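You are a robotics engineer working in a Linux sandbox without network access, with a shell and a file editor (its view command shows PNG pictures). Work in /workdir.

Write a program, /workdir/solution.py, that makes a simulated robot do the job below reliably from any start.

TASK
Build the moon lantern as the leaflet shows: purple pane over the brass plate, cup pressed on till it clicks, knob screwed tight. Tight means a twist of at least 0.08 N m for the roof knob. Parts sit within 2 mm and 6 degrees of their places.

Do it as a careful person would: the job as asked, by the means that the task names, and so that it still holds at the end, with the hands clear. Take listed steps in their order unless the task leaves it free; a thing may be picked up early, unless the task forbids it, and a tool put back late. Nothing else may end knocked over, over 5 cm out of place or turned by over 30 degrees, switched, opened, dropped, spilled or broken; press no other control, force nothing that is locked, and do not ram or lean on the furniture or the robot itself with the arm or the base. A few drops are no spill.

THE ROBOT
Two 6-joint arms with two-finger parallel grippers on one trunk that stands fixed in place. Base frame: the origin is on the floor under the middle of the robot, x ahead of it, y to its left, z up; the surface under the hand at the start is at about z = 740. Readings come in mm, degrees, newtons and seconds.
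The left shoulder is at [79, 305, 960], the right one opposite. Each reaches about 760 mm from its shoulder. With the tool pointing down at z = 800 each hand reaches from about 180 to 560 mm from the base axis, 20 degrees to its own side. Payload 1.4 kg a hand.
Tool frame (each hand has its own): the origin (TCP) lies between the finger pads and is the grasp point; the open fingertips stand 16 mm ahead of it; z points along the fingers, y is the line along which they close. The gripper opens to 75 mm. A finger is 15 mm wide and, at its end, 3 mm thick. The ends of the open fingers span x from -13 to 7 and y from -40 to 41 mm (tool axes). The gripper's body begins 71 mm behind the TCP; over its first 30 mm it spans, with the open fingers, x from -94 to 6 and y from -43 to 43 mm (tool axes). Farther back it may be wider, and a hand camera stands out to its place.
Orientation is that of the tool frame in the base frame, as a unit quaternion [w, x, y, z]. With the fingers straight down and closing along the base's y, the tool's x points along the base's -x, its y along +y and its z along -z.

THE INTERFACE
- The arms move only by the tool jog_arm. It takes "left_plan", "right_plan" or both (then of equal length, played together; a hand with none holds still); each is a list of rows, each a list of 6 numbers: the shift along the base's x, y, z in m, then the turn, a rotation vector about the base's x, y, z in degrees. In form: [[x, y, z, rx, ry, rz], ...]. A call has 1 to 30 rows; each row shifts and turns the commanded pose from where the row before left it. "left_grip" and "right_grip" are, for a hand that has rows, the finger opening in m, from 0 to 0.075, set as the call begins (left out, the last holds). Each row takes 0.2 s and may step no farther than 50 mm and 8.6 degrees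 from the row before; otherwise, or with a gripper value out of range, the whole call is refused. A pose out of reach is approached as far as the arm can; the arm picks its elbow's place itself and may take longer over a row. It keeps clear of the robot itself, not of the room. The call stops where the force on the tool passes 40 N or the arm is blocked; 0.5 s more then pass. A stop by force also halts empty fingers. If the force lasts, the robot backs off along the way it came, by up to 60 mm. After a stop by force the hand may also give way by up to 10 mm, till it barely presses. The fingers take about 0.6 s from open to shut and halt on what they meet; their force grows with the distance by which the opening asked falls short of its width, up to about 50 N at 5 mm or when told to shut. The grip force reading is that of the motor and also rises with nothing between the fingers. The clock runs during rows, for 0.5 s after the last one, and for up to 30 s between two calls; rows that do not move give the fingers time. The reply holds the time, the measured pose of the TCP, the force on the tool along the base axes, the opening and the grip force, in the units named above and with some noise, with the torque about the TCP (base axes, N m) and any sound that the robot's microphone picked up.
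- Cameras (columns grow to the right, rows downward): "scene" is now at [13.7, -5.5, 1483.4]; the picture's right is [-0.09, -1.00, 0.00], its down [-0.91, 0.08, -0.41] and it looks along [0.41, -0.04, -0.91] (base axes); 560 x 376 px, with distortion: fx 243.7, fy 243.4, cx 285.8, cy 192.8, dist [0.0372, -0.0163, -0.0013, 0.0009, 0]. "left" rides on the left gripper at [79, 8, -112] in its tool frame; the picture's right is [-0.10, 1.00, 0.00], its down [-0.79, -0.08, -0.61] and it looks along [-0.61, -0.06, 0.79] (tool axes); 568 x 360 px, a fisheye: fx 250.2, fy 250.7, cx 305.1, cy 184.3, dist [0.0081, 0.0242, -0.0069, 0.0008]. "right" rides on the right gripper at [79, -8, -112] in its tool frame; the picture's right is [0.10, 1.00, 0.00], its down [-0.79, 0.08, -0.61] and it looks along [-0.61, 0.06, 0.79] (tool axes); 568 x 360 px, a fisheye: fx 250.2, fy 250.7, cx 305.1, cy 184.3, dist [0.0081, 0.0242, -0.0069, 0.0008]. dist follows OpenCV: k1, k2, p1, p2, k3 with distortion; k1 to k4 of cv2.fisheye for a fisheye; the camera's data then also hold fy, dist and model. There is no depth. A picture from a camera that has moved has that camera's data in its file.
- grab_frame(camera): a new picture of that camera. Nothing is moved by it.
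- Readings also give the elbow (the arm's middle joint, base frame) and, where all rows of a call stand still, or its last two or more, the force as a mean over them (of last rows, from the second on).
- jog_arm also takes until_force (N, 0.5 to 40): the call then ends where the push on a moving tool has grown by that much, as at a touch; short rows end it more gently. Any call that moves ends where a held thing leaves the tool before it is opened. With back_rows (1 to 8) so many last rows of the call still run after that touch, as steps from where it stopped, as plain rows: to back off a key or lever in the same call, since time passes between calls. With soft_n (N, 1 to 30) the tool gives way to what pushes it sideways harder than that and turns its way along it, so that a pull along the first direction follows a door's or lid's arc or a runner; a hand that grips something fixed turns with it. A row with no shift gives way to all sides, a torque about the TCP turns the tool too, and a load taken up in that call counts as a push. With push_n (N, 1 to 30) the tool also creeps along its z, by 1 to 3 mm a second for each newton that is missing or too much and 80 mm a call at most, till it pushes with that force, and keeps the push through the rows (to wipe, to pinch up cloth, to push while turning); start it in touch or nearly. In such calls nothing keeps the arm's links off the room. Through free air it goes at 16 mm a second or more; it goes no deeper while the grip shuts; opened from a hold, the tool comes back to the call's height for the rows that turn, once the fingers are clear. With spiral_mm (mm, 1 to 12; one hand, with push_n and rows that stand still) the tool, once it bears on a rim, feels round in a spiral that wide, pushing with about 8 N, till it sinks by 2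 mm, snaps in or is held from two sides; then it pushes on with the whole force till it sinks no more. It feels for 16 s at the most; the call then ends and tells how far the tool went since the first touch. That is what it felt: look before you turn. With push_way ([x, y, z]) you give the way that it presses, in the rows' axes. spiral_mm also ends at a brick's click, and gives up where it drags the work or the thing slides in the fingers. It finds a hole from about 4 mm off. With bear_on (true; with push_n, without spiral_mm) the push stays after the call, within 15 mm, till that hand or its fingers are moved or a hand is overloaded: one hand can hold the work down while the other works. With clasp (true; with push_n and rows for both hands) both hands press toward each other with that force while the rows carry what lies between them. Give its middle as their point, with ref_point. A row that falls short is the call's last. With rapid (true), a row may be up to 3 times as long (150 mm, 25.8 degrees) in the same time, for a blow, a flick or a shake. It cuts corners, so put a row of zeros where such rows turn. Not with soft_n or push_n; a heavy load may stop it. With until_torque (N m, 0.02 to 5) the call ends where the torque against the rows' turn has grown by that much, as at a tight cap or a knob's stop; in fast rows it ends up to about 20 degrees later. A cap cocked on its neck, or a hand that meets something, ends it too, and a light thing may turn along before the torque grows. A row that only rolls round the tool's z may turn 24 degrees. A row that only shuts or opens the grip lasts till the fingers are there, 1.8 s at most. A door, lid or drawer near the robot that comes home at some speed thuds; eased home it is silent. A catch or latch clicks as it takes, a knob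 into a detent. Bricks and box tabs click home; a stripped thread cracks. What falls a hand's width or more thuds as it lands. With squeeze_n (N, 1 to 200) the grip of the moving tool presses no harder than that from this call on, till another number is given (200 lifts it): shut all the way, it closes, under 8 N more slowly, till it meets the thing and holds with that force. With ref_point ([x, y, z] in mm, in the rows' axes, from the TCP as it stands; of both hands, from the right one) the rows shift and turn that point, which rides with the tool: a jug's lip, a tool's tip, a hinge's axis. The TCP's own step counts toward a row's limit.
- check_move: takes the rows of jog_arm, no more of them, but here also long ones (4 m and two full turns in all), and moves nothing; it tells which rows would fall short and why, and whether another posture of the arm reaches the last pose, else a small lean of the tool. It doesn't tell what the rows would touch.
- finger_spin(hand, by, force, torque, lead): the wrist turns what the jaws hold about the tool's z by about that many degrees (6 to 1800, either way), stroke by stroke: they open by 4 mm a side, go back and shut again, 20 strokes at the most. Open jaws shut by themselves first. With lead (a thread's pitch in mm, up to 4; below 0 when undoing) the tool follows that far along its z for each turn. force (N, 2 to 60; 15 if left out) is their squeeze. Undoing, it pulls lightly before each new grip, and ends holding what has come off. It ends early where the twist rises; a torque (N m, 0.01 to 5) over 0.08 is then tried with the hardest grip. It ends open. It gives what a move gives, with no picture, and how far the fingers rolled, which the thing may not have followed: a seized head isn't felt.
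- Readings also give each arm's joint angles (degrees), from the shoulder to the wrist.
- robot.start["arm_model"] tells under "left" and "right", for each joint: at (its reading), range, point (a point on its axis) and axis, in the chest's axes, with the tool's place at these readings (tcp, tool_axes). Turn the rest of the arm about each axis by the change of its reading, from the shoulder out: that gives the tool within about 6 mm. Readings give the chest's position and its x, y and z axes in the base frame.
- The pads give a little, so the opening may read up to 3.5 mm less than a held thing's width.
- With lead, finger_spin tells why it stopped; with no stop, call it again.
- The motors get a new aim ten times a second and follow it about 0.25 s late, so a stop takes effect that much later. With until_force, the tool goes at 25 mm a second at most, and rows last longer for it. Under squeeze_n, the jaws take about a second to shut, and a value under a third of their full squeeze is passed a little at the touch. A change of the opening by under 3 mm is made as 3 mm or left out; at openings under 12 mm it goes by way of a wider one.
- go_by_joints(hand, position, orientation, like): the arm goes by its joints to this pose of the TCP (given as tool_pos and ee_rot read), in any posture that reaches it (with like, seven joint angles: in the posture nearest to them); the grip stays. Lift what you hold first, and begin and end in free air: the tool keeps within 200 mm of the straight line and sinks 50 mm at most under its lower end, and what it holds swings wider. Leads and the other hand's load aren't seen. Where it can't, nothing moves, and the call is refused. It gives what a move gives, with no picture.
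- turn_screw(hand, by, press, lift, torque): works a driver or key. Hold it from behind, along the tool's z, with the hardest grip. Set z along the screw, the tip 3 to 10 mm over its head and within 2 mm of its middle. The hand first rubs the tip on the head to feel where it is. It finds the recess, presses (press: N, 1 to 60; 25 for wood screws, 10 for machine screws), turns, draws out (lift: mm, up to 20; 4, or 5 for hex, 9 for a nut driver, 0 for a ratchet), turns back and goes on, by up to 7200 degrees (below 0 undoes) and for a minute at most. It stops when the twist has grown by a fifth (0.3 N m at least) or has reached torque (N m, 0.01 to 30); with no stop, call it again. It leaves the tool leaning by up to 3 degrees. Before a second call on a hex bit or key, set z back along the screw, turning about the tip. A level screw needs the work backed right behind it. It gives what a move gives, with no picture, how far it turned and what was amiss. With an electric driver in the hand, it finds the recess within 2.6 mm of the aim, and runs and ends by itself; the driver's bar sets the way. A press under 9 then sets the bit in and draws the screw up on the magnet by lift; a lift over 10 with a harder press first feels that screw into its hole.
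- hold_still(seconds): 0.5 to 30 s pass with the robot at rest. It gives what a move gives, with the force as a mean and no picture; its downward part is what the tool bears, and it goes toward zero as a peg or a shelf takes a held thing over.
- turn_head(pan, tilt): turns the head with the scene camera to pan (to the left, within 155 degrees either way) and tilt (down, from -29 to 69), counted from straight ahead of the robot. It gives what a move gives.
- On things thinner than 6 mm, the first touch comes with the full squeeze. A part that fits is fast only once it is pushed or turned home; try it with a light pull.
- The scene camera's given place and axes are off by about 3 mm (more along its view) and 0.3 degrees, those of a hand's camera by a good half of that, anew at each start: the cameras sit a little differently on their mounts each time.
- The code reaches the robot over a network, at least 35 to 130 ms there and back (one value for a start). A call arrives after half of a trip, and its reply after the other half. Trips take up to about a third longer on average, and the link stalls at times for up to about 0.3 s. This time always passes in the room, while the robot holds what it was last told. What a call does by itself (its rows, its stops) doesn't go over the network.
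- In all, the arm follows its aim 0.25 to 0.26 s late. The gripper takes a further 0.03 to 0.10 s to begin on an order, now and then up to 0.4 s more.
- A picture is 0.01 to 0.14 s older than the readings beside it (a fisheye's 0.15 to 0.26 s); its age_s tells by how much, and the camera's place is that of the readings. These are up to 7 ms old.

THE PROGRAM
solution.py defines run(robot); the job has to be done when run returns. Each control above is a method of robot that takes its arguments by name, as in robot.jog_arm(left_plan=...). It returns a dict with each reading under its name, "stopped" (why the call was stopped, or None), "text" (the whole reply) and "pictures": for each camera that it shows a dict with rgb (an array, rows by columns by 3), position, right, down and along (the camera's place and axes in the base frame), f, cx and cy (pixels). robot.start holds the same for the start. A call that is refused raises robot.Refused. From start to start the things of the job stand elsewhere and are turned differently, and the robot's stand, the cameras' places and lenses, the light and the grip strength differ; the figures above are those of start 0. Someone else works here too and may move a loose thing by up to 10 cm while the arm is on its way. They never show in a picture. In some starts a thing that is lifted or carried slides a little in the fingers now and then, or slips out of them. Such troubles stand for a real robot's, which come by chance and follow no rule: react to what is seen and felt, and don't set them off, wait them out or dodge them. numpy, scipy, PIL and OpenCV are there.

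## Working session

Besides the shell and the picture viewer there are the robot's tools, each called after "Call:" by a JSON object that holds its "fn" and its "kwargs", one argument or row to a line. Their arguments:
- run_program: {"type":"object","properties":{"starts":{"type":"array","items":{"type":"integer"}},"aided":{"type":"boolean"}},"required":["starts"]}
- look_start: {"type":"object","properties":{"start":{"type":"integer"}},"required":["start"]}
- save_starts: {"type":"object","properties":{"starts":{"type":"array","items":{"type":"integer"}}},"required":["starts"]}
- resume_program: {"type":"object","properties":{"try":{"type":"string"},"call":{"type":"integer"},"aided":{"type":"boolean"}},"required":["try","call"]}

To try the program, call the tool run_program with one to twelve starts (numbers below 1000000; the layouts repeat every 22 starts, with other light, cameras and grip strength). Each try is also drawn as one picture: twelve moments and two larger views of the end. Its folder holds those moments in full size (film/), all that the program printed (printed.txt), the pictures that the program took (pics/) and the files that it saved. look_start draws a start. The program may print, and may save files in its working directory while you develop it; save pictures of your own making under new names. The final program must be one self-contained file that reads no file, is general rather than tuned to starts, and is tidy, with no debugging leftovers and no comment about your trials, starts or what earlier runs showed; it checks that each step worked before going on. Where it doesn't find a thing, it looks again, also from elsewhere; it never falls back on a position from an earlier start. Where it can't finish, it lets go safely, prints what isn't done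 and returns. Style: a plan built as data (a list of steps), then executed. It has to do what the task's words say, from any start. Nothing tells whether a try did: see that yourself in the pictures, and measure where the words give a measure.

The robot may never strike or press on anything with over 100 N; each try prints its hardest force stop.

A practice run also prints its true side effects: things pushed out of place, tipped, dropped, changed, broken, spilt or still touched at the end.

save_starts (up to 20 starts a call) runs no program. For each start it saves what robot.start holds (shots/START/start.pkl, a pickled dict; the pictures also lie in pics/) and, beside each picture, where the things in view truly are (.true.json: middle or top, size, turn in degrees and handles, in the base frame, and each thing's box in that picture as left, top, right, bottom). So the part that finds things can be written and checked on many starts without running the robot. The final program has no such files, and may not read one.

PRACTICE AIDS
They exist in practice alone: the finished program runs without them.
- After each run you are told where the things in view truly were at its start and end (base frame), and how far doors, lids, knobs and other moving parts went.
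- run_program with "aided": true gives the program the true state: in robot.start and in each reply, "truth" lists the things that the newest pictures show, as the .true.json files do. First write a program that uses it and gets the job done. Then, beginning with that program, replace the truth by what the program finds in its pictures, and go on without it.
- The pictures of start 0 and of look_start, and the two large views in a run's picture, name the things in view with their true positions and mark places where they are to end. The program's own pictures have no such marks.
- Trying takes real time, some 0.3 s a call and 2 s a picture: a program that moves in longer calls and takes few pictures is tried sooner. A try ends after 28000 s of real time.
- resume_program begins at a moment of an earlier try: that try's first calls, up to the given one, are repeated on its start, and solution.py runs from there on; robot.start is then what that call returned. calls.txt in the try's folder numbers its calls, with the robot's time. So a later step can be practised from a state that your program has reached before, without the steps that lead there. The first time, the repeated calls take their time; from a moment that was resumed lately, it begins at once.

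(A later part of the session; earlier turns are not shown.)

```bash
cd /workdir && ls && cat src/d_picture.py
```

```text
a1.pkl
a1.py
a2.pkl
a2.py
a3.py
a4.py
a5.py
a6.py
a7.py
a8.py
audit.py
bak
crop.py
dev.py
devhead.py
e1.py
e10.py
e11.py
e12.py
e13.py
e14.py
e2.py
e3.py
e4.py
e5.py
e6.py
e7.py
e8.py
e9.py
ed.py
ends.py
explib.py
final041.py
final045.py
fr.py
fr2.py
fr3.py
fr4.py
jl.py
jr.py
jr_make.py
kin.py
lay.py
lg.py
mk.py
mont.py
o1.txt
o2.txt
o_old.txt
pics
raw.py
rs.sh
runs
shots
show.py
sol031.py
sol032.py
sol033.py
sol034.py
sol035.py
sol037.py
sol039.py
solution.py
src
st
start0
t1.py
t10.py
t11.py
t12.py
t13.py
t14.py
t15.py
t16.py
t17.py
t18.py
t19.py
t2.pkl
t2.py
t20.py
t21.py
t22.py
t23.py
t24.py
t25.py
t26.py
t27.py
t28.py
t29.py
t3.py
t30.py
t31.py
t32.py
t33.py
t34.py
t35.py
t36.py
t37.py
t38.pkl
t38.py
t39.py
t4.py
t40.py
t41.py
t42.py
t43.py
t44.py
t45.py
t46.py
t47.py
t48.pkl
t48.py
t49.py
t5.py
t50.py
t51.py
t52.py
t53.py
t54.py
t55.py
t56.py
t57.py
t58.pkl
t58.py
t59.py
t6.pkl
t6.py
t60.py
t61.py
t62.py
t7.pkl
t7.py
t8.py
t9.py
v
vis0.py
vis1.py
x1.py
x10.py
x2.py
x3.py
x4.py
x5.py
x6.py
x7.py
x8.py
x9.py
xlib.py


# ---------------------------------------------------------------- pictures

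TURNS = 8


class Picture:
    """One picture with its lens, and maps of where it shows each colour and edges of each direction."""

    def __init__(self, camera, data):
        self.camera, self.rgb = camera, np.asarray(data["rgb"])
        self.focal = np.array([data["f"], data.get("fy", data["f"])])
        self.centre = np.array([data["cx"], data["cy"]])
        self.lens, self.fisheye = np.asarray(data["dist"], float), data["model"] == "fisheye"
        left, _, right = np.linalg.svd(np.array([data["right"], data["down"], data["along"]]).T)
        self.told = pose(left @ right, data["position"])
        self.size = np.array(self.rgb.shape[1::-1])
        self.light = ((np.arange(256) / 255) ** 1.5).astype(np.float32)[self.rgb]
        self.maps = {}

    def project(self, points):
        k = self.lens
        if self.fisheye:
            radius = np.hypot(points[..., 0], points[..., 1]) + 1e-9
            angle = np.arctan2(radius, points[..., 2])
            a2 = angle * angle
            scale = angle * (1 + a2 * (k[0] + a2 * (k[1] + a2 * (k[2] + a2 * k[3])))) / radius
            return points[..., :2] * scale[..., None] * self.focal + self.centre
        x, y = (np.clip(points[..., i] / np.maximum(points[..., 2], 1), -2, 2) for i in (0, 1))
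        r2 = x * x + y * y
        scale = 1 + r2 * (k[0] + r2 * (k[1] + r2 * k[4]))
        return np.stack([x * scale + 2 * k[2] * x * y + k[3] * (r2 + 2 * x * x),
                         y * scale + k[2] * (r2 + 2 * y * y) + 2 * k[3] * x * y], -1) * self.focal + self.centre

    def shows(self, points):
        pixels = self.project(points)
        ahead = unit(points)[..., 2] > 0.45
        return ahead & (pixels > 4).all(-1) & (pixels < self.size - 5).all(-1)

    def sample(self, image, pixels):
        pixels = pixels.astype(np.float32)
        return cv2.remap(image, pixels[..., 0], pixels[..., 1], cv2.INTER_LINEAR)

    def table_colour(self, eye, known=None):
        """The commonest tint where the table must be, or the known one if too little of it is in view."""
        x, y = np.meshgrid(np.arange(340, 700, 6.0), np.arange(-450, 550, 6.0))
        points = apply(inv(eye), np.stack([x, y, 0 * x + TABLE], -1))
        shown = self.shows(points)
        values = self.sample(self.rgb, self.project(points))[shown].astype(np.float32) / 255
        usual = TABLE_COLOUR if known is None else known
        ratios = np.log((values + 0.01) / usual)
        alike = np.abs(ratios - ratios[:, 1:2]).max(1) < (0.22 if known is None else 0.09)
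        values = values[alike & (ratios[:, 1] > -0.45) & (values[:, 1] > 1.03 * values[:, [0, 2]].max(1))]
        return np.median(values, 0) if len(values) > (50 if known is None else 1500) else usual

    def classify(self, table):
        gains = (TABLE_COLOUR / table / 255).astype(np.float32)
        balanced = self.rgb * gains
        glare = np.clip((self.rgb.min(2, keepdims=True) - np.float32(225)) / 25, 0, 1)
        hsv = cv2.cvtColor(balanced + glare * (balanced.max(2, keepdims=True) - balanced), cv2.COLOR_RGB2HSV)
        channels = ((hsv[..., 0] + 130) % 360 - 130, hsv[..., 1].copy(), hsv[..., 2].copy())
        self.colour = np.zeros((len(COLOURS) + 1,) + self.rgb.shape[:2], np.float32)
        for image, ranges in zip(self.colour, COLOURS.values()):
            depth = [np.minimum(c - low, high - c) / soft for c, (low, high), soft in zip(channels, ranges, (7, 0.1, 0.1))]
            np.clip(np.minimum(np.minimum(depth[0], depth[1]), depth[2]) + 0.5, 0, 1, out=image)

    def stack(self, blur):
        """The colour maps followed by the edge maps, blurred and flattened."""
        if not self.maps:
            smooth = cv2.GaussianBlur(self.rgb.astype(np.float32), (0, 0), 0.7)
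            gx, gy = (cv2.Sobel(smooth, -1, *order, scale=1 / 8) for order in ((1, 0), (0, 1)))
            total = np.ones((1, 3), np.float32)
            xx, yy, xy = (cv2.transform(a * b, total) for a, b in ((gx, gx), (gy, gy), (gx, gy)))
            same, differ = (xx - yy) / (xx + yy + 60), 2 * xy / (xx + yy + 60)
            angles = np.arange(TURNS, dtype=np.float32) * np.float32(2 * np.pi / TURNS)
            self.maps[0] = [*self.colour] + [same * np.cos(a) + differ * np.sin(a) for a in angles]
        if blur not in self.maps:
            self.maps[blur] = np.array([cv2.GaussianBlur(m, (0, 0), blur) for m in self.maps[0]]).ravel()
        return self.maps[blur]

    def flat_index(self, channel, pixels):
        column = np.clip(np.rint(pixels[..., 0]).astype(int), 0, self.size[0] - 1)
        row = np.clip(np.rint(pixels[..., 1]).astype(int), 0, self.size[1] - 1)
        return (channel * self.size[1] + row) * self.size[0] + column

    def edges_near(self, pixels, normals, reach):
        """Along each normal: the offset of the likeliest edge, and its contrast (zero where there is none)."""
        offsets = np.arange(-reach - 1.5, reach + 1.51, 0.5)
        line = pixels[:, None] + offsets[None, :, None] * normals[:, None]
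        aside = normals[:, None, ::-1] * [0.8, -0.8]
        profile = sum(self.sample(self.light, line + k * aside) for k in (-1, 0, 1)) / 3
        slope = norm(profile[:, 2:] - profile[:, :-2], axis=2) / np.sqrt(profile.mean((1, 2)) + 0.01)[:, None]
        before, here, after, offsets = slope[:, :-2], slope[:, 1:-1], slope[:, 2:], offsets[2:-2]
        merit = (here >= before) * (here >= after) * here / (here + 0.12) * np.exp(-0.5 * (offsets / reach) ** 2)
        best, rows = merit.argmax(1), np.arange(len(pixels))
        a, b, c = before[rows, best], here[rows, best], after[rows, best]
        offset = offsets[best] + 0.25 * np.clip((a - c) / np.minimum(a - 2 * b + c, -1e-9), -1, 1)
        return offset, b * (merit[rows, best] > 0)


def hidden(eye, points, bodies):
    """Which of the points lie behind one of the bodies, each given as pose, shape and margin."""
    behind = np.zeros(len(points), bool)
    way = unit(points - eye)
    for place, shape, margin in bodies:
        to = apply(place, shape.middle) - eye
        near = np.flatnonzero(~behind & (to @ to - np.maximum(way @ to, 0) ** 2 < (shape.radius + margin) ** 2))
        if len(near):
            back = inv(place)
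            behind[near] = shape.hit(apply(back, eye), apply(back, points[near]), margin)[0] < 1
    return behind


class Outline:
    """The points on a thing's edges that a camera should see, with the colour due on either side of each."""

    def __init__(self, picture, shape, seen_from, bodies):
        eye = inv(seen_from)[:3, 3]
        view = eye - shape.points
        one, other = (shape.n1 * view).sum(1), (shape.n2 * view).sum(1)
        keep = np.flatnonzero(np.where(shape.sharp, (one > 0) | (other > 0), one * other < 0))
        keep = keep[shape.hit(eye, shape.points[keep], -0.15)[0] > 1]
        self.whole = len(keep)
        keep = keep[picture.shows(apply(seen_from, shape.points[keep]))]
        keep = keep[~hidden(np.zeros(3), apply(seen_from, shape.points[keep]), bodies)]
        points, along, view = shape.points[keep], shape.along[keep], view[keep]
        across = unit(np.cross(view, along)) * (norm(view, axis=1) / picture.focal[0])[:, None]
        pixels = picture.project(apply(seen_from, points))
        ahead = picture.project(apply(seen_from, points + along)) - pixels
        normals = unit(ahead)[:, ::-1] * [1, -1]
        normals *= np.sign(((picture.project(apply(seen_from, points + across)) - pixels) * normals).sum(1))[:, None]
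        solid = shape.hit(eye, np.vstack([points + k * across for k in (0.4, -0.4, 1.6, -1.6)]))[1].reshape(4, -1)
        rim = (solid[:2] < 0).any(0)
        gaps = pixels[None] - pixels[:, None]
        crowded = ((np.abs((gaps * normals[:, None]).sum(2)) < 2.2) & (np.abs(normals @ normals.T) > 0.8)
                   & (np.abs((gaps * unit(ahead)[:, None]).sum(2)) < np.maximum(2.5, 2.5 * norm(ahead, axis=1))[:, None])
                   & (norm(np.cross(points[None] - points[:, None], along[:, None]), axis=2) > 1.5)).any(1)
        use = (rim | ~crowded) & (norm(ahead, axis=1) * norm(view, axis=1) > 0.15 * picture.focal[0])
        self.share = len(keep) / max(self.whole, 1)
        self.points, self.normals, self.rim = points[use], normals[use], rim[use]
        self.sides = shape.colours[solid[2:, use]]
        self.pixel_mm = norm(view[use], axis=1) / picture.focal[0]

    def pixels(self, picture, seen_from):
        """Where the points fall, and how that changes with a twist of the thing."""
        points = apply(seen_from, self.points)
        pixels = picture.project(points)
        rate = np.stack([(picture.project(points + 0.01 * axis) - pixels) / 0.01 for axis in seen_from[:3, :3].T], -1)
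        return pixels, np.concatenate([rate, np.cross(self.points[:, None], rate)], -1)

    def probes(self, pixels):
        """Places, maps and weights whose weighted sum is high where the thing is: its edges, and its colour inside only."""
        angle = np.arctan2(self.normals[:, 1], self.normals[:, 0])
        edge = len(COLOURS) + 1 + np.rint(angle / np.pi * TURNS).astype(int) % TURNS
        own = np.where(self.sides < 0, self.sides[::-1], self.sides)
        weight = np.where(self.sides < 0, -0.5, 0.5 + 0.3 * self.rim) * (own >= 0)
        return (np.stack([pixels, pixels + 1.6 * self.normals, pixels - 1.6 * self.normals], 1),
                np.c_[edge, own.T % (len(COLOURS) + 1)], np.c_[0.5 + 0.5 * self.rim, weight.T])
```

```bash
cd /workdir && cat src/h_eyes.py
```

```text
# ---------------------------------------------------------------- looking

SEEN, SURE = 0.42, 0.7  # a thing that matches a picture worse than the first is not there; worse than the second, in doubt
PUSHED, SLID, ASKEW = spread(8, 8, 0, 0, 0, 5), spread(4, 0.3, 4, 1, 6, 1), spread(3, 3, 5, 4, 4, 3)


class Eyes:
    """Takes pictures and keeps the belief true to them."""

    def __init__(self, robot, belief):
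        self.robot, self.belief = robot, belief
        self.tables, self.table, self.ground, self.plate = {}, None, None, np.zeros(4)
        self.in_reach = np.logical_or(*[around(arm.chain.origin, 750) for arm in belief.arms.values()])
        for post, place in zip(POSTS, RACK_OF_POSTS):
            belief.join(post, "post rack", place, PLAY["post"])
        for pane, place in zip(PANES, RACK_OF_PANES):
            belief.join(pane, "pane rack", place, PLAY["racked pane"])
        for hand in HANDS:
            self.sight(hand, robot.start).fit_jaws()

    def sight(self, camera, reply=None):
        picture = Picture(camera, (reply or self.robot.grab_frame(camera=camera))["pictures"][camera])
        if camera == "scene":
            self.belief.head = picture.told
        self.tables[camera] = picture.table_colour(self.belief.camera(camera)[0], self.tables.get(camera))
        picture.classify(self.tables[camera])
        return Sight(self.belief, picture)

    def look(self, camera, within=1e4, skip=(), doubted=()):
        """Fits all that lies near a camera to a new picture. Gives the sight, with each seen thing's match.

        What matches badly may have been pushed, have slid in the fingers or sit askew: it is looked for more widely."""
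        belief, sight = self.belief, self.sight(camera)
        eye = belief.camera(camera)[0][:3, 3]
        names = [n for n in belief.local if n not in ("leaflet", *skip) and norm(belief.pose(n)[:3, 3] - eye) < within]
        for name in [name for name in names if belief.holder.get(name) == camera and name not in belief.parent]:
            drop = sight.sag(name)
            if drop:
                note("     SAG", name, drop)  #D
                belief.lower(name, drop)
        before = belief.copy()
        sight.matches = sight.fit(names)
        for name in [*sorted({belief.root(name) for name in sight.matches}), *doubted]:
            was = sight.agreement(name)
            if was is None or was > 0.6:
                continue
            after = belief.copy()
            belief.restore(before)
            belief.loosen(name, ASKEW if name in belief.parent else SLID if name in belief.holder else PUSHED)
            loosened, matches = belief.copy(), sight.fit(names)
            if (sight.agreement(name, matches) or 0) > max(was + 0.1, 0.66):
                note("     SHIFTED", name, was, sight.agreement(name, matches))  #D
                before, sight.matches = loosened, matches
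            else:
                belief.restore(after)
        if sight.matches.get("base", 0) > 0.6:
            self.find_plate(sight)
        return sight

    def map_table(self, sight):
        """The table's top, as the distance of each cell of the grid from its rim, and the ground to search, a little wider."""
        bare = (sight.from_above(0, 0)[0] > 0.5).astype(np.uint8)
        _, labels, sizes, _ = cv2.connectedComponentsWithStats(cv2.morphologyEx(bare, cv2.MORPH_OPEN, np.ones((3, 3))))
        cells = np.argwhere(labels == 1 + sizes[1:, -1].argmax())[:, ::-1]
        top = cv2.fillConvexPoly(np.zeros_like(bare), cv2.convexHull(cells.astype(np.int32)), 1)
        self.table = CELL * cv2.distanceTransform(np.pad(top, 1), cv2.DIST_L2, 5)[1:-1, 1:-1]
        self.ground = cv2.dilate(top, np.ones((15, 15))) > 0

    def discover(self, sight, name, region):
        """Finds a thing in a region of the table. Tells whether it did."""
        belief, new = self.belief, name not in self.belief.local
        if not sight.find(name, region & self.ground & (self.in_reach | (name in FIXTURES))):
            return False
        if name == "base":
            self.plate *= 0
            self.find_plate(sight)
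        if name == "post rack" and new and belief.pose(name)[1, 0] > 0:
            belief.put(name, belief.pose(name) @ turn(z=180), spread(2, 2, 0, 0, 0, 1))
            sight.fit(belief.family(name), guessed=True)
        return True

    def find_plate(self, sight):
        """Keeps the base's frame turned to the side on which the pictures so far have shown most brass."""
        base = self.belief.pose("base")
        self.plate += [sight.tint("brass", apply(base @ quarter, PLATE), ["base"])[0] for quarter in QUARTERS]
        side = int(self.plate.argmax())
        if side:
            self.belief.relabel("base", QUARTERS[side])
            self.plate = np.roll(self.plate, -side)
```

```bash
cd /workdir && cat src/i_skills.py
```

```text
# ---------------------------------------------------------------- handling things

PARKED = {hand: shift(130, side * 560, 1000) @ turn(z=side * 70) @ turn(y=170) for hand, side in zip(HANDS, (1, -1))}
WAITING = {hand: shift(330, side * 380, 970) @ turn(z=side * 15) @ turn(y=175) for hand, side in zip(HANDS, (1, -1))}
SWAYS = np.radians([[a, b, c] for a in (-1.5, 0, 1.5) for b in (-2.5, -1.2, 0, 1.2, 2.5) for c in (-2, -1, 0, 1, 2)])
HOVER = 5.0
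# Where to aim in turn when a part does not go in: along the camera's view, where it errs most, and across it.
PROBES = np.array([(0, 0), (0, 0), (1.5, 0), (-1.5, 0), (0, 1.2), (0, -1.2), (3, 0), (-3, 0),
                   (1.5, 1.2), (-1.5, -1.2), (-1.5, 1.2), (1.5, -1.2), (4.5, 0), (-4.5, 0)])


class Hands:
    """Moves, picks and puts, with a look before and after each."""

    def __init__(self, robot):
        self.robot, self.arms = robot, {hand: Arm(robot, hand) for hand in HANDS}
        self.belief = Belief(self.arms)
        self.eyes = Eyes(robot, self.belief)
        self.taken_from, self.askew, self.suspect = {}, set(), None
        for arm in self.arms.values():
            arm.belief = self.belief

    def held(self, hand):
        return next((self.belief.root(name) for name, holder in self.belief.holder.items() if holder == hand), None)

    def posture(self, hand, tool):
        posture, room = self.belief.solve(hand, tool)
        if room < 0:
            raise Trouble(f"the {hand} hand cannot reach {tool[:3, 3].round()}")
        return posture

    def parked(self, hand):
        return norm((self.belief.tool(hand) - (WAITING if self.held(hand) else PARKED)[hand])[:3, 3]) < 60

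    def park(self, hand):
        """An empty hand waits beside the table, a loaded one over it."""
        if not self.parked(hand):
            self.travel(hand, (WAITING if self.held(hand) else PARKED)[hand], alone=False)

    def travel(self, hand, tool, grip=None, alone=True, want=22.0):
        """Goes round whatever is in the way, after the other arm has made room."""
        belief, name = self.belief, self.held(hand)
        if alone:
            self.park(HANDS[hand == "left"])
        load = apply(inv(belief.tool(hand)) @ belief.pose(name), skin_of(belief, name)) if name else None
        room = Room(belief, hand, max(self.arms[hand].width, grip or 0), load, belief.family(name) if name else ())
        way, miss = room.path(belief.posture(hand), self.posture(hand, tool), want)
        note("travel", hand, tool[:3, 3].round(), len(way), round(miss, 1))  #D
        if miss > want / 2:
            raise Trouble(f"the {hand} hand has no free way to {tool[:3, 3].round()}")
        self.arms[hand].follow(way, pace=0.7 if name else 0.9, grip=grip)
        if name:
            self.carried(name)

    def carried(self, name):
        """A thing may slide in the fingers on its way, or out of them."""
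        if not self.holds(name, self.belief.holder[name]):
            raise Trouble(f"the {name} has slipped out")
        self.belief.loosen(name, spread(0.15, 0, 0.15, 0.05, 0.3, 0.05))

    def line(self, hand, tool, step=35.0):
        """Postures along the straight way to a tool pose."""
        now = self.belief.tool(hand)
        way, turning = tool[:3, 3] - now[:3, 3], rotvec(tool[:3, :3] @ now[:3, :3].T)
        shares = np.linspace(0, 1, 2 + int(np.hypot(norm(way), 120 * norm(turning)) / step))[1:]
        return [self.posture(hand, pose(rot(k * turning) @ now[:3, :3], now[:3, 3] + k * way)) for k in shares]

    def glide(self, hand, tool, pace=0.25, free=True):
        self.arms[hand].follow(self.line(hand, tool), free, pace=pace)

    def come_in(self, hand, goal, point, way, run=14.0):
        """Comes to a posture along a way, after a run-up that lets every joint arrive sliding, from a known side."""
        arm = self.arms[hand]
        tool, outward = self.belief.links(hand, goal)[2], unit((point - arm.chain.origin) * [1, 1, 0])
        turns = SWAYS @ np.array([outward, np.cross(UP, outward), UP])
        steps = np.linalg.solve(arm.chain.jacobian(goal), np.c_[run * way + np.cross(turns, tool[:3, 3] - point), turns].T).T
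        strokes = np.where([0, 1, 0, 0, 0, 0], steps, np.abs(steps)) / STROKE
        step = steps[(strokes.clip(-1, 1).sum(1) - 8 * norm(turns, axis=1) - 3 * np.abs(steps).max(1)).argmax()]
        arm.follow([goal - step * min(1, 0.12 / np.abs(step).max()), goal], pace=0.14)

    def look(self, hand, *names):
        """A close look. The named things have to be where they are thought to be."""
        sight = self.eyes.look(hand, 420, doubted=[name for name in names if name in self.belief.parent])
        for name in names:
            if (sight.agreement(name) or 1) < SEEN:
                self.suspect = self.belief.root(name)
                raise Trouble(f"the {name} is not where it was")

    def leeway(self, hand, tool, back):
        """How far, up to back, the arm can draw straight back from a tool pose."""
        backs = np.linspace(0, back, 12)
        able = self.belief.solve(hand, np.array([tool @ shift(z=-by) for by in backs[1:]]))[1] > 1
        return backs[np.cumprod(able).sum()]

    def reach(self, name, hand, grasp):
        """Brings the open fingers round a thing."""
        belief, grip = self.belief, GRIPS[kind(name)]

        def at(back):
            return belief.pose(name) @ grasp @ shift(z=-self.leeway(hand, belief.pose(name) @ grasp, back))

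        def off(back):
            return (inv(at(back)) @ belief.tool(hand))[:3, 3]

        back = backing(skin_of(belief, name), grasp)
        self.travel(hand, at(back + STAND_OFF), grip=grip.width + 2 * grip.gap)
        self.look(hand, name)
        note("pick", name, off(back + STAND_OFF))  #D
        if norm(off(back)[:2]) > 4:
            self.glide(hand, at(back - 4))
            self.look(hand, name)
        self.glide(hand, at(12))
        self.look(hand, name)
        strays = 0
        for tolerance in (2.2, 2.2, 2.5, 3.5, 6):
            self.come_in(hand, self.posture(hand, at(0)), at(0)[:3, 3], at(0)[:3, 2], 12)
            note("  at", off(0))  #D
            strays += norm(off(0)) > 11
            if norm(off(0)) < tolerance:
                return self.look(hand, name)
            if strays > 1:
                break
        raise Trouble(f"the {hand} arm is held up on its way to the {name}")

    def holds(self, name, hand):
        """Whether the fingers stand as far apart as the thing is wide."""
        return -3 < self.arms[hand].width + 1 - GRIPS[kind(name)].width < (11 if name == "knob" else 3)

    def close_on(self, name, hand):
        self.arms[hand].grip(0, squeeze_n=200)
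        note("  width", self.arms[hand].width)  #D
        if not self.holds(name, hand):
            raise Trouble(f"the fingers missed the {name}")

    def open_from(self, name, hand):
        arm = self.arms[hand]
        arm.press(0, self.belief.tool(hand)[:3, 3], 2)
        arm.grip(max(arm.width + 1, GRIPS[kind(name)].width) + 12)

    def draw_back(self, name, hand):
        tool = self.belief.tool(hand)
        back = backing(skin_of(self.belief, name), inv(self.belief.pose(name)) @ tool)
        self.glide(hand, tool @ shift(z=-self.leeway(hand, tool, back)))

    def pick(self, name, hand, grasp):
        belief = self.belief
        if name in belief.holder:
            return
        self.reach(name, hand, grasp)
        self.close_on(name, hand)
        loose = name not in belief.parent
        self.taken_from[name] = belief.pose(name) if loose else (belief.parent[name], belief.seat[name][0])
        belief.take(name, hand, grasp)
        self.glide(hand, shift(z=GRIPS[kind(name)].lift) @ belief.tool(hand))
        self.carried(name)
        self.look(hand, name)
        if loose and (belief.tool(hand) - belief.pose(name) @ grasp)[2, 3] > 8:
            self.put_down(name, self.taken_from[name])
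            raise Trouble(f"the {name} has slid too far in the fingers to be carried")

    def slide(self, rack, place):
        """Draws a rack over the table by a part that stands in it."""
        belief = self.belief
        _, hand, grasp, name = best_handle(belief, rack, place)
        if not hand:
            raise Trouble(f"the {rack} cannot be moved")
        self.reach(name, hand, grasp)
        self.close_on(name, hand)
        before = inv(belief.tool(hand)) @ belief.pose(rack)
        self.arms[hand].drag(self.line(hand, shift(z=-2) @ place @ inv(before), 8))
        self.open_from(name, hand)
        after = belief.tool(hand) @ before @ belief.seat[name][0]
        belief.put(rack, shift(*after[:2, 3], TABLE) @ turn(z=yaw_of(after)) @ shift(z=belief.seat[name][0][2, 3])
                   @ inv(belief.seat[name][0]), spread(4, 4, 0, 0, 0, 3))
        self.look(hand)
        self.draw_back(name, hand)
        self.look(hand, rack)
        note("  slid", untwist(inv(place) @ belief.pose(rack)) * [1, 1, 1, 57, 57, 57])  #D

    def tool_for(self, name, place):
        """The tool pose that brings a held thing into a place."""
        return place @ inv(self.belief.pose(name)) @ self.belief.tool(self.belief.holder[name])

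    def crossing(self, hand, place, fit, mouth):
        """How far off the tips of a held thing would meet the mouth's level if only the shoulder moved; their heights."""
        points, axes, _ = self.belief.links(hand, self.belief.posture(hand))
        way = np.cross(axes[1], mouth[:3, 3] - points[1]) @ mouth[:3, :3]
        tips = apply(inv(mouth) @ place, fit.tips)
        return (tips - tips[:, 2:] * way / way[2])[:, :2] - fit.targets, tips[:, 2]

    def poised(self, hand, fit, mouth):
        """The pose just over a mouth from which the shoulder alone brings each tip into its place."""
        place = mouth @ fit.over(HOVER)
        off = self.crossing(hand, place, fit, mouth)[0]
        if fit.tilt:
            place = mouth @ turn(z=-np.degrees(np.diff(off[:, 1])[0] / np.diff(fit.targets[:, 0])[0])) @ inv(mouth) @ place
        return mouth @ shift(*-self.crossing(hand, place, fit, mouth)[0].mean(0)) @ inv(mouth) @ place

    def line_up(self, name, parent, fit, mouth, tries=12):
        """Brings a held thing over the mouth of its place, again and again until it is seen to be true to it."""
        belief, hand = self.belief, self.belief.holder[name]

        def true(attempt):
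            off, heights = self.crossing(hand, belief.pose(name), fit, mouth())
            note("    line", off, heights)  #D
            return norm(off / fit.within, axis=1).max() < 1 + attempt / tries and heights.min() > 0.5

        for attempt in range(tries):
            place = self.poised(hand, fit, mouth())
            self.come_in(hand, self.posture(hand, self.tool_for(name, place)), mouth()[:3, 3], -UP)
            if true(attempt) or attempt == 0:
                self.look(hand, belief.root(parent))
                if true(attempt):
                    return

    def dip(self, name, fit, mouth):
        """Lowers a lined-up thing, tip after tip. Tells whether all went in: one that is caught stalls or strays."""
        belief, hand = self.belief, self.belief.holder[name]
        arm, reach = self.arms[hand], norm((mouth[:3, 3] - self.arms[hand].chain.origin)[:2])
        for tip in ([np.min, np.max] if fit.tilt else [np.max]):
            off, heights = start, _ = self.crossing(hand, belief.pose(name), fit, mouth)
            levels = [tip(heights)]
            while levels[-1] > -fit.depth:
                stalled = len(levels) > 5 or len(levels) > 2 and levels[-2] - levels[-1] < 0.5
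                if stalled or levels[-1] > -1 and norm(off - start, axis=1).max() > 2.2:
                    return levels[-1] < -1 and not fit.tilt  # a push may yet take it down the chamfer
                arm.sink((np.clip(levels[-1], 0, 12) + 3) / reach)
                off, heights = self.crossing(hand, belief.pose(name), fit, mouth)
                levels.append(tip(heights))
                note("     dip", off, heights)  #D
        return True

    def push_home(self, name, fit, place):
        """Takes a thing that has entered its place all the way down. Tells whether it got there."""
        belief, hand = self.belief, self.belief.holder[name]
        arm = self.arms[hand]

        def height():
            return (inv(place) @ belief.pose(name))[2, 3]

        for level in (fit.entry - 12, fit.entry - 24, fit.entry / 2, fit.entry / 4, 3) if fit.entry > 20 else ():
            self.glide(hand, self.tool_for(name, shift(z=level) @ place), free=False, pace=0.15)
            note("   down", untwist(inv(place) @ belief.pose(name)) * [1, 1, 1, 57, 57, 57], truths(arm.reply, place))  #D
            if height() > level + 6:
                return False
        for force in fit.forces:
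            before, clicked = height(), "snap" in arm.press(force, place[:3, 3])["text"]
            note("   press", force, untwist(inv(place) @ belief.pose(name)) * [1, 1, 1, 57, 57, 57], truths(arm.reply, place))  #D
            if name == "cup" and clicked:
                return True
            if name != "cup" and height() < 0.7 and before - height() < 1.5:
                break
        if name != "cup" and height() < -6:  # it sits higher in the fingers than it seemed to
            belief.lower(name, height())
            return False
        aside = norm((inv(place) @ belief.pose(name))[:2, 3])
        return name != "cup" and height() < min(0.45 * fit.entry, 8) and before - height() < 4 and aside < 8

    def jolted(self, name, parent):
        """After a touch the arm, the held thing and the work may all have given way a little."""
        self.belief.arm_touched(self.belief.holder[name])
        self.belief.loosen(name, spread(0.1, 0, 0.1, 0.05, 0.15, 0.05))
        self.belief.loosen(self.belief.root(parent), spread(0.8, 0.8, 0, 0, 0, 0.5))

    def insert(self, name, parent, offset):
        """Carries a held thing to its place in another one and sets it in."""
        belief, hand = self.belief, self.belief.holder[name]
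        arm, aside = self.arms[hand], np.zeros(2)

        def place():
            return belief.pose(parent) @ offset

        def mouth():
            return place() @ shift(*aside, fit.entry + fit.tips[0, 2])

        def hover():
            return self.tool_for(name, mouth() @ fit.over(HOVER + 14))

        fit = FITS[kind(name, parent)].towards(apply(inv(place()), arm.chain.origin))
        self.travel(hand, hover())
        self.look(hand, name, belief.root(parent))
        view = unit((belief.tool(hand)[:3, 0] @ place()[:3, :3])[:2])
        for along, across in PROBES:
            aside = fit.within * (along * view + across * view[::-1] * [-1, 1])
            self.line_up(name, parent, fit, mouth)
            if self.dip(name, fit, mouth()) and self.push_home(name, fit, place()):
                self.let_go(name, parent, offset)
                note("   after", truths(arm.reply, place()))  #D
                return
            note("   BLOCKED", along, across, truths(arm.reply, place(), 25))  #D
            self.glide(hand, hover(), free=False)
            self.jolted(name, parent)
        raise Trouble(f"the {name} does not go in")

    def put_down(self, name, place):
        """Carries a held thing to a place on the table."""
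        belief, hand = self.belief, self.belief.holder[name]
        arm, middle = self.arms[hand], apply(place, shape_of(name).middle)

        def height():
            return apply(belief.pose(name), SKINS[name])[:, 2].min() - TABLE

        self.travel(hand, self.tool_for(name, shift(z=18) @ place))
        self.look(hand, name)
        self.come_in(hand, self.posture(hand, self.tool_for(name, shift(z=4) @ place)), middle, -UP)
        for _ in range(4):
            before = height()
            arm.sink((max(before, 0) + 3) / norm((middle - arm.chain.origin)[:2]))
            note("   sink", before, height())  #D
            if height() < 2.5 and before - height() < 1:
                break
        middle_now = apply(belief.pose(name), shape_of(name).middle)
        self.let_go(name, offset=shift(*(middle_now - middle)[:2]) @ place)

    def let_go(self, name, parent=None, offset=None):
        belief, hand = self.belief, self.belief.holder[name]
        self.open_from(name, hand)
        if parent:
            belief.join(name, parent, offset, PLAY[kind(name, parent)])
            belief.loosen(belief.root(name), spread(1.5, 1.5, 0, 0, 0, 1))
        else:
            belief.set_down(name, offset)
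        self.draw_back(name, hand)
        self.confirm(name, hand)
        error = untwist(inv(belief.pose(parent) @ offset) @ belief.pose(name)) if parent else np.zeros(6)
        note("   error", error * [1, 1, 1, 57, 57, 57])  #D
        if norm(error[:3]) > 3 or np.degrees(norm(error[3:])) > 6:
            self.askew.add(name)
            raise Trouble(f"the {name} sits askew")
        self.askew.discard(name)

    def views_of(self, name, count):
        """Names one hand after another, each brought to where it has a new close view of a thing."""
        for hand, tool in islice(viewpoints(self.belief, self.belief.middle(name), self.belief.family(name)), count):
            self.travel(hand, tool)
            yield hand

    def confirm(self, name, hand):
        """Looks whether a thing has stayed where it was let go, if need be from elsewhere too."""
        misses = 0
        for camera in chain([hand], self.views_of(name, 2)):
            agreement = self.eyes.look(camera, 420, doubted=[name] * (name in self.belief.parent)).agreement(name)
            note("   confirm", name, agreement)  #D
            if (agreement or 0) > (SEEN if misses else SURE):
                return
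            misses += agreement is not None
        if misses > 1:
            self.belief.forget(name)
            raise Trouble(f"the {name} has not stayed in its place")

    def stroke(self, name, hand, arc, **options):
        """Takes a new grip on the knob and turns it through a run of grasps.

        Tells how far the lantern turned along, and the twist at the end."""
        belief, arm = self.belief, self.arms[hand]
        yaw = yaw_of(belief.pose("roof"))
        self.close_on(name, hand)
        with suppress(Trouble):
            arm.follow(belief.solve(hand, shift(z=-1) @ arc[1:])[0], False, **options)
        torque = arm.reply[hand + "_ft_torque"][2]
        reply = arm.reply  #D
        self.open_from(name, hand)
        belief.loosen("base", spread(1.5, 1.5, 0, 0, 0, 8))
        self.look(hand, name)
        note("  stroke", len(arc), torque, wrap(yaw - yaw_of(belief.pose("roof"))), (reply["stopped"] or "-")[:4], (inv(belief.pose("roof")) @ belief.pose(name))[2, 3] - CHIMNEY, truths(reply, belief.pose(name), 20))  #D
        return wrap(yaw - yaw_of(belief.pose("roof"))), torque
```

```bash
cd /workdir && cat src/j_build.py
```

```text
# ---------------------------------------------------------------- the job

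HEAD_VIEWS = ((0, 62), (25, 52), (-25, 52))
FIRST_VIEWS = [(hand, tool) for hand, side in zip(HANDS, (1, -1))
               for tool in (WAITING[hand], shift(360, side * 110, 960) @ turn(z=-side * 25) @ turn(y=168))]
SEARCH_POINTS = np.array([[x, y, TABLE + 70] for x in (290, 520) for y in (0, 220, -220, 440, -440)])
ANYWHERE = np.ones(GRID[0].shape, bool)
PLAIN_LEAD = 0.25  # a pose whose matches add up to this much more than any unlike one's is the true one


class Builder(Hands):
    """The steps of the job. Each one can be begun again after a trouble."""

    def __init__(self, robot):
        super().__init__(robot)
        self.homes, self.turned = {}, 0.0
        self.surveyed, self.chosen_site, self.chosen_seat, self.resisted = False, None, None, False

    # ---- what has been achieved

    def has_survey(self, _):
        return self.surveyed

    def knows(self, name):
        return name in self.belief.local

    def is_seated(self, name):
        return self.knows(name) and self.belief.parent.get(name) == SEATS[name][0] and name not in self.askew

    def has_posts(self, count):
        return sum(map(self.is_seated, POSTS)) >= count

    def is_sited(self, name):
        return self.has_posts(1) or (self.chosen_site is not None and self.knows(name) and name not in self.belief.holder
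                                     and norm((self.belief.pose(name) - self.chosen_site)[:2, 3]) < 30)

    def is_tight(self, name):
        return self.resisted and self.is_seated(name)

    def is_clear(self, _):
        return not self.belief.holder and all(map(self.parked, HANDS))

    # ---- finding

    def head_views(self):
        """Names the head's camera again and again, each time turned to another part of the table."""
        for hand in HANDS:
            self.park(hand)
        for pan, tilt in HEAD_VIEWS:
            self.robot.turn_head(pan=pan, tilt=tilt)
            yield "scene"

    def hand_views(self, points):
        """Names one hand after another, each brought to where it looks at one of the points."""
        for point in points:
            for hand, tool in islice(viewpoints(self.belief, point, self.belief.holder), 1):
                self.travel(hand, tool, want=40)
                yield hand

    def locate(self, name):
        """Finds a thing anew: anywhere on the table, or, if it has slipped out, perhaps about its place in the lantern."""
        belief, (parent, offsets) = self.belief, SEATS.get(name, (None, None))
        last = [belief.middle(name) + 70 * UP] if self.knows(name) else []

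        def shown_by(camera):
            return self.eyes.discover(self.eyes.look(camera, skip=belief.family(name)), name, ANYWHERE)

        if any(map(shown_by, self.head_views())):
            note("LOCATED", name, belief.middle(name))  #D
            return
        if name in self.taken_from and not last and self.knows(parent) and self.has_landed(name, parent, offsets[0]):
            note("LOCATED in place", name, belief.middle(name))  #D
            self.askew.add(name)
        elif not any(map(shown_by, self.hand_views([*last, *SEARCH_POINTS]))):
            raise Trouble(f"the {name} is nowhere to be seen")

    def inspect(self, name):
        """Finds from close by how a thing lies. One view can mislead, so all its poses are tried in several."""
        belief, totals, views = self.belief, 0, 0
        places = [shift(z=TABLE) @ turn(z=yaw) @ rest for rest, yaws, _ in RESTS[name] for yaw in yaws]
        for hand in self.views_of(name, 6):
            sight = self.eyes.look(hand, 420, belief.family(name))
            if self.eyes.discover(sight, name, around(belief.middle(name), 60)):
                matches, places = sight.try_poses(name, places, 4 if views else 12)
                totals, views = totals + matches, views + 1
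                best = places[totals.argmax()]
                belief.put(name, best, spread(3, 3, 0, 0, 0, 4))
                sight.fit([name], guessed=True)
                note("inspected", name, belief.pose(name)[:3, 2], round(totals.max() - totals[places[:, :3, 2] @ best[:3, 2] < 0.85].max(), 2), truths(self.arms[hand].reply, belief.pose(name), 30))  #D
                if totals.max() > totals[places[:, :3, 2] @ best[:3, 2] < 0.85].max() + PLAIN_LEAD:
                    break
        if not views:
            raise Trouble(f"the {name} is not where it was")

    def has_landed(self, name, parent, offset):
        """Looks whether a thing that has slipped out sits in this place."""
        self.belief.join(name, parent, offset, PLAY[kind(name, parent)])
        if not any((self.eyes.look(hand, 420, doubted=[name]).agreement(name) or 0) > 0.6 for hand in self.views_of(name, 2)):
            self.belief.forget(name)
        return self.knows(name)

    def survey(self, _):
        """Finds all things from the head, and then learns the arms' errors from how the hands' cameras see them."""
        belief, eyes = self.belief, self.eyes

        def discover_all(sight):
            for name in RESTS:
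                if name not in belief.local:
                    eyes.discover(sight, name, ANYWHERE)

        for camera in self.head_views():
            sight = eyes.look(camera)
            if eyes.table is None:
                eyes.map_table(sight)
            discover_all(sight)
            if all(name in belief.local for name in RESTS):
                break
        for hand, tool in FIRST_VIEWS:
            self.travel(hand, tool, want=40)
            discover_all(eyes.look(hand))
        self.surveyed = True

    # ---- making things reachable

    def relay(self, name, site, keep_out, beat=np.inf):
        """Puts a loose part down where it is easier to take to the lantern, unless that costs more than beat."""
        belief = self.belief
        places, crowding = resting_places(belief, name, self.eyes.table, keep_out)
        home = [seat_costs(belief, name, hand, places_of(name, site)).min(0) for hand in HANDS]
        transfer = best_transfer(belief, name, places, onward_costs(belief, name, places, crowding, home))
        note("RELAY", name, transfer.cost, transfer.hand, transfer.hand and places[transfer.goal][:3, 3], "beat", beat)  #D
        if transfer.cost + 1 >= beat:
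            return False
        self.pick(name, transfer.hand, transfer.grasp)
        self.put_down(name, places[transfer.goal])
        return True

    def clear(self, name, place, site):
        """Sets aside the loose parts that are in the way of a thing's new place, or of the lantern that will stand there."""
        belief, body = self.belief, (place, LANTERN if name == "base" else shape_of(name))
        for other in SEATS:
            if other in RESTS and other not in belief.parent:
                gap = least_under(distance_map([body]), belief.pose(other)[None], other)[0]
                shut_in = gap < 90 and name == "base" and other != "candle" and min(
                    pick_costs(belief, other, hand, skip=belief.family(name), extra=[body]).min() for hand in HANDS) > LOOSE
                if gap < 15 or shut_in:
                    if other == "knob":
                        self.inspect(other)
                    if not self.relay(other, site, [body, (site, LANTERN)]) and gap < 8:
                        raise Trouble(f"the {other} cannot be set aside")

    def nudge(self, name):
        """Slides a rack a little, if that brings a thing within reach."""
        belief = self.belief
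        racks = [belief.parent[name]] if name in belief.parent else [rack for rack in FIXTURES if belief.children(rack)]
        options = [(*best_nudge(belief, name, rack, self.homes.get(rack, belief.pose(rack)), self.eyes.table), rack) for rack in racks]
        for place, gain, rack in sorted(options, key=lambda option: -option[1])[:1]:
            note("NUDGE", rack, gain, untwist(inv(belief.pose(rack)) @ place) * [1, 1, 1, 57, 57, 57])  #D
            if gain > 1:
                self.clear(rack, place, belief.pose("base"))
                self.homes.setdefault(rack, belief.pose(rack))
                self.slide(rack, place)
                return True
        return False

    def site(self, name):
        """Carries the base, by its cup, to where both arms can work on it."""
        belief = self.belief
        sites, costs = lantern_sites(belief, self.eyes.table, [part for part in SEATS if not self.is_seated(part)])
        k = costs.argmin()
        note("SITE", costs[0], costs[k], sites[k][:3, 3], yaw_of(sites[k]))  #D
        self.clear(name, sites[k], sites[k])
        if k:
            near = np.flatnonzero((norm(sites[:, :2, 3] - sites[k][:2, 3], axis=1) < 1) & (costs < costs[k] + 1))
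            transfer = best_transfer(belief, name, sites[near], costs[near])
            if not transfer.hand:
                raise Trouble("the base cannot be carried")
            self.pick(name, transfer.hand, transfer.grasp)
            self.put_down(name, sites[near[transfer.goal]])
        self.chosen_site = sites[k]

    def put_back(self, name):
        """Frees a hand: a loose part is put on free table, any other where it was taken from."""
        if name not in RESTS:
            self.insert(name, *self.taken_from[name])
        elif name == "base" or not self.relay(name, self.belief.pose("base"), [(self.belief.pose("base"), LANTERN)]):
            self.put_down(name, self.taken_from[name])

    # ---- building

    def seats_for(self, name):
        """A part's free places. A post is given the socket that leaves good ones for the others."""
        belief, offsets = self.belief, SEATS[name][1]
        if name in belief.holder:
            return self.chosen_seat[None]
        if name not in POSTS:
            return offsets[free_seats(belief, name)]
        posts = [name] + [post for post in POSTS if post != name and belief.parent.get(post) == "post rack"]
        return offsets[linear_sum_assignment(fitting_costs(belief, posts, belief.pose("base")[None])[:, 0])[1][:1]]

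    def fetch(self, name):
        """Chooses one of a part's places and takes the part up in a grasp that suits it."""
        belief = self.belief
        for _ in range(5):
            if name == "knob" and name not in belief.parent:
                self.inspect(name)
            offsets, base = self.seats_for(name), belief.pose("base")
            transfer = best_transfer(belief, name, belief.pose(SEATS[name][0]) @ offsets)
            note("PLAN", name, transfer.cost, transfer.hand, transfer.hand and 180 - tilt_of(transfer.grasp))  #D
            if name in belief.holder and not transfer.hand:
                self.put_back(name)
                continue
            if belief.parent.get(name) in FIXTURES:
                mates = belief.children(belief.parent[name])
                dear = transfer.cost > 10 or building_costs(belief, mates, base[None])[0] > 9 + 1.5 * len(mates)
                if dear and self.nudge(name):
                    continue
            elif name in RESTS and transfer.cost > LOOSE:
                if self.relay(name, base, [(base, LANTERN)], transfer.cost) or not transfer.hand and self.nudge(name):
                    continue
            if transfer.hand:
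                self.chosen_seat = offsets[transfer.goal]
                return self.pick(name, transfer.hand, transfer.grasp)
            break
        raise Trouble(f"the {name} is out of reach")

    def mount(self, name):
        if not self.knows(name) and not self.has_landed(name, *self.taken_from[name]):
            raise Trouble(f"the {name} is lost")
        self.fetch(name)
        self.insert(name, SEATS[name][0], self.chosen_seat)

    def raise_post(self, _):
        """Of the posts that are left, sets the one whose socket the others would hem in most."""
        belief, sockets = self.belief, places_of(POSTS[0], self.belief.pose("base"))

        def urgency(post):
            if not self.knows(post) or belief.parent.get(post) != "post rack":
                return np.inf
            goals = belief.pose("base") @ self.seats_for(post)
            others = [(socket, SHAPES["post"]) for socket in sockets if norm(socket - goals[0]) > 10]
            return min(best_transfer(belief, post, goals, extra=others).cost, 100) - min(best_transfer(belief, post, goals).cost, 50)

        self.mount(max((post for post in POSTS if not self.is_seated(post)), key=urgency))

    def tighten(self, name):
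        """Turns the knob down in long strokes, then in short ones until the whole lantern turns along.

        That takes several times the twist that is asked for. If the fingers slip first, the twist itself has to be high."""
        belief = self.belief
        _, hand, arc, _ = best_arc(belief, shift(*belief.pose(name)[:3, 3]))
        if not hand:
            raise Trouble("the knob is out of reach")
        note("ARC", hand, len(arc))  #D
        self.reach(name, hand, inv(belief.pose(name)) @ shift(*belief.pose(name)[:3, 3]) @ arc[0])
        at, followed, torque, left = 0, 0.0, 0.0, 360 * THREAD / PITCH - self.turned
        last = min(left, 0) - 240
        while followed < 6 and left > last:
            count = int(np.clip(left / 10, 3, len(arc) - 1))
            first = min(at, len(arc) - 1 - count)
            tools = shift(*belief.pose(name)[:3, 3]) @ arc
            if first < at:
                self.arms[hand].follow(belief.solve(hand, tools[first:at][::-1])[0], pace=0.9)
            if norm((belief.tool(hand) - tools[first])[:3, 3]) > 3.5:
                self.come_in(hand, self.posture(hand, tools[first]), tools[first][:3, 3], -UP, 10)
            options = {"pace": 0.6, "until_torque": 0.2} if count > 5 else {"pace": 0.2}
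            along, torque = self.stroke(name, hand, tools[first:first + count + 1], **options)
            at = int(norm((tools - belief.tool(hand))[:, :3, :3], axis=(1, 2)).argmin())
            self.turned += 10 * max(at - first, 1)
            left = 360 * THREAD / PITCH - self.turned
            followed += along * (left < 360 and along > 1.5)
            belief.join(name, "roof", shift(z=CHIMNEY + PITCH * max(left, 0) / 360), PLAY[name])
        note("TIGHT", followed, left)  #D
        self.resisted = followed >= 6 or torque > 0.25
        self.draw_back(name, hand)
        self.confirm(name, hand)

    def finish(self, _):
        for hand in HANDS:
            self.park(hand)

    # ---- after a trouble

    def back_off(self, hand):
        """Gets a hand clear of what it was working on, as far as it can go straight back."""
        arm, name, tool = self.arms[hand], self.held(hand), self.belief.tool(hand)
        if name and not self.holds(name, hand):
            self.belief.forget(name)
        if not self.held(hand) and arm.reply[hand + "_gripper_force"] > 3:
            arm.grip(min(arm.width + 16, 75))
        for share in (1, 0.6, 0.3) * (not self.parked(hand)):
            with suppress(Trouble):
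                return self.glide(hand, shift(z=25 * share) @ tool if self.held(hand) else tool @ shift(z=-45 * share), free=False)

    def recover(self):
        """Gets the hands clear, finds again whatever is not seen where it was, and puts down what may rest on the table."""
        belief = self.belief
        for hand in HANDS:
            self.back_off(hand)
        camera = next(self.head_views())
        roots = [name for name in RESTS if name in belief.local and name not in ("leaflet", *belief.parent, *belief.holder)]
        for name in roots:
            belief.loosen(name, spread(2, 2, 0, 0, 0, 1))
        sight = self.eyes.look(camera)
        note("RECOVER", {n: round(float(sight.agreement(n) or -1), 2) for n in roots}, self.suspect)  #D
        for name in roots:
            if (sight.agreement(name) or name != self.suspect) < 0.55:
                self.locate(name)
        self.suspect = None
        for name in map(self.held, HANDS):
            if name in RESTS:
                self.put_back(name)

    def lay_down(self, name):
        """Lowers a thing beside the work until it bears on something, and lets go of it."""
        belief, hand = self.belief, self.belief.holder[name]
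        self.park(hand)
        height = apply(belief.pose(name), SKINS[name])[:, 2].min() - TABLE
        with suppress(Trouble):
            self.arms[hand].follow(self.line(hand, shift(z=-height) @ belief.tool(hand)), False, pace=0.2, until_force=8)
        self.open_from(name, hand)
        belief.forget(name)
        self.back_off(hand)

    def give_up(self):
        """Sets down what the hands hold, one way or another, and takes them away."""
        for hand in HANDS:
            for free in (self.put_back, self.lay_down):
                with suppress(Exception):
                    self.back_off(hand)
                    if self.held(hand):
                        free(self.held(hand))
            with suppress(Exception):
                self.park(hand)


Step = namedtuple("Step", "words action done subject")
PLAN = [
    Step("look over the table", Builder.survey, Builder.has_survey, None),
    *[Step(f"find the {name}", Builder.locate, Builder.knows, name) for name in RESTS if name != "leaflet"],
    Step("press the cup on", Builder.mount, Builder.is_seated, "cup"),
    Step("bring the base within reach", Builder.site, Builder.is_sited, "base"),
    Step("set the candle in", Builder.mount, Builder.is_seated, "candle"),
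    *[Step(f"raise post {count} of 4", Builder.raise_post, Builder.has_posts, count) for count in (1, 2, 3, 4)],
    *[Step(f"slide the {name} pane in", Builder.mount, Builder.is_seated, name) for name in ("purple", "orange", "yellow", "teal")],
    *[Step(f"put the {name} on", Builder.mount, Builder.is_seated, name) for name in ("crown", "roof", "knob")],
    Step("screw the knob tight", Builder.tighten, Builder.is_tight, "knob"),
    Step("take the hands away", Builder.finish, Builder.is_clear, None),
]
ATTEMPTS = 9  # for each step, counting the recoveries


def carry_out(builder, plan):
    """Always works on the first step that is not done. Gives the steps that are left when one will not succeed."""
    attempts, troubled = Counter(), False
    while True:
        undone = [step for step in plan if not step.done(builder, step.subject)]
        if not undone or attempts[undone[0]] == ATTEMPTS:
            return undone
        step = undone[0]
        attempts[step] += 1
        try:
            if troubled:
                builder.recover()
            else:
                step.action(builder, step.subject)
            troubled = False
            mark(step.words)  #D
        except Exception as trouble:  # whatever it was, the hands have to get clear before anything else is done
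            import traceback; isinstance(trouble, Trouble) or note("TROUBLE Traceback", traceback.format_exc())  #D
            note("TROUBLE", trouble, truths(builder.arms["left"].reply, np.eye(4), 0))  #D
            print(f"Trying to {step.words}: {trouble}.")
            troubled = True


def run(robot):
    builder = Builder(robot)
    undone = carry_out(builder, PLAN)
    if undone:
        builder.give_up()
    print("Not done: " + "; ".join(step.words for step in undone) + "." if undone else "The lantern is built.")
```

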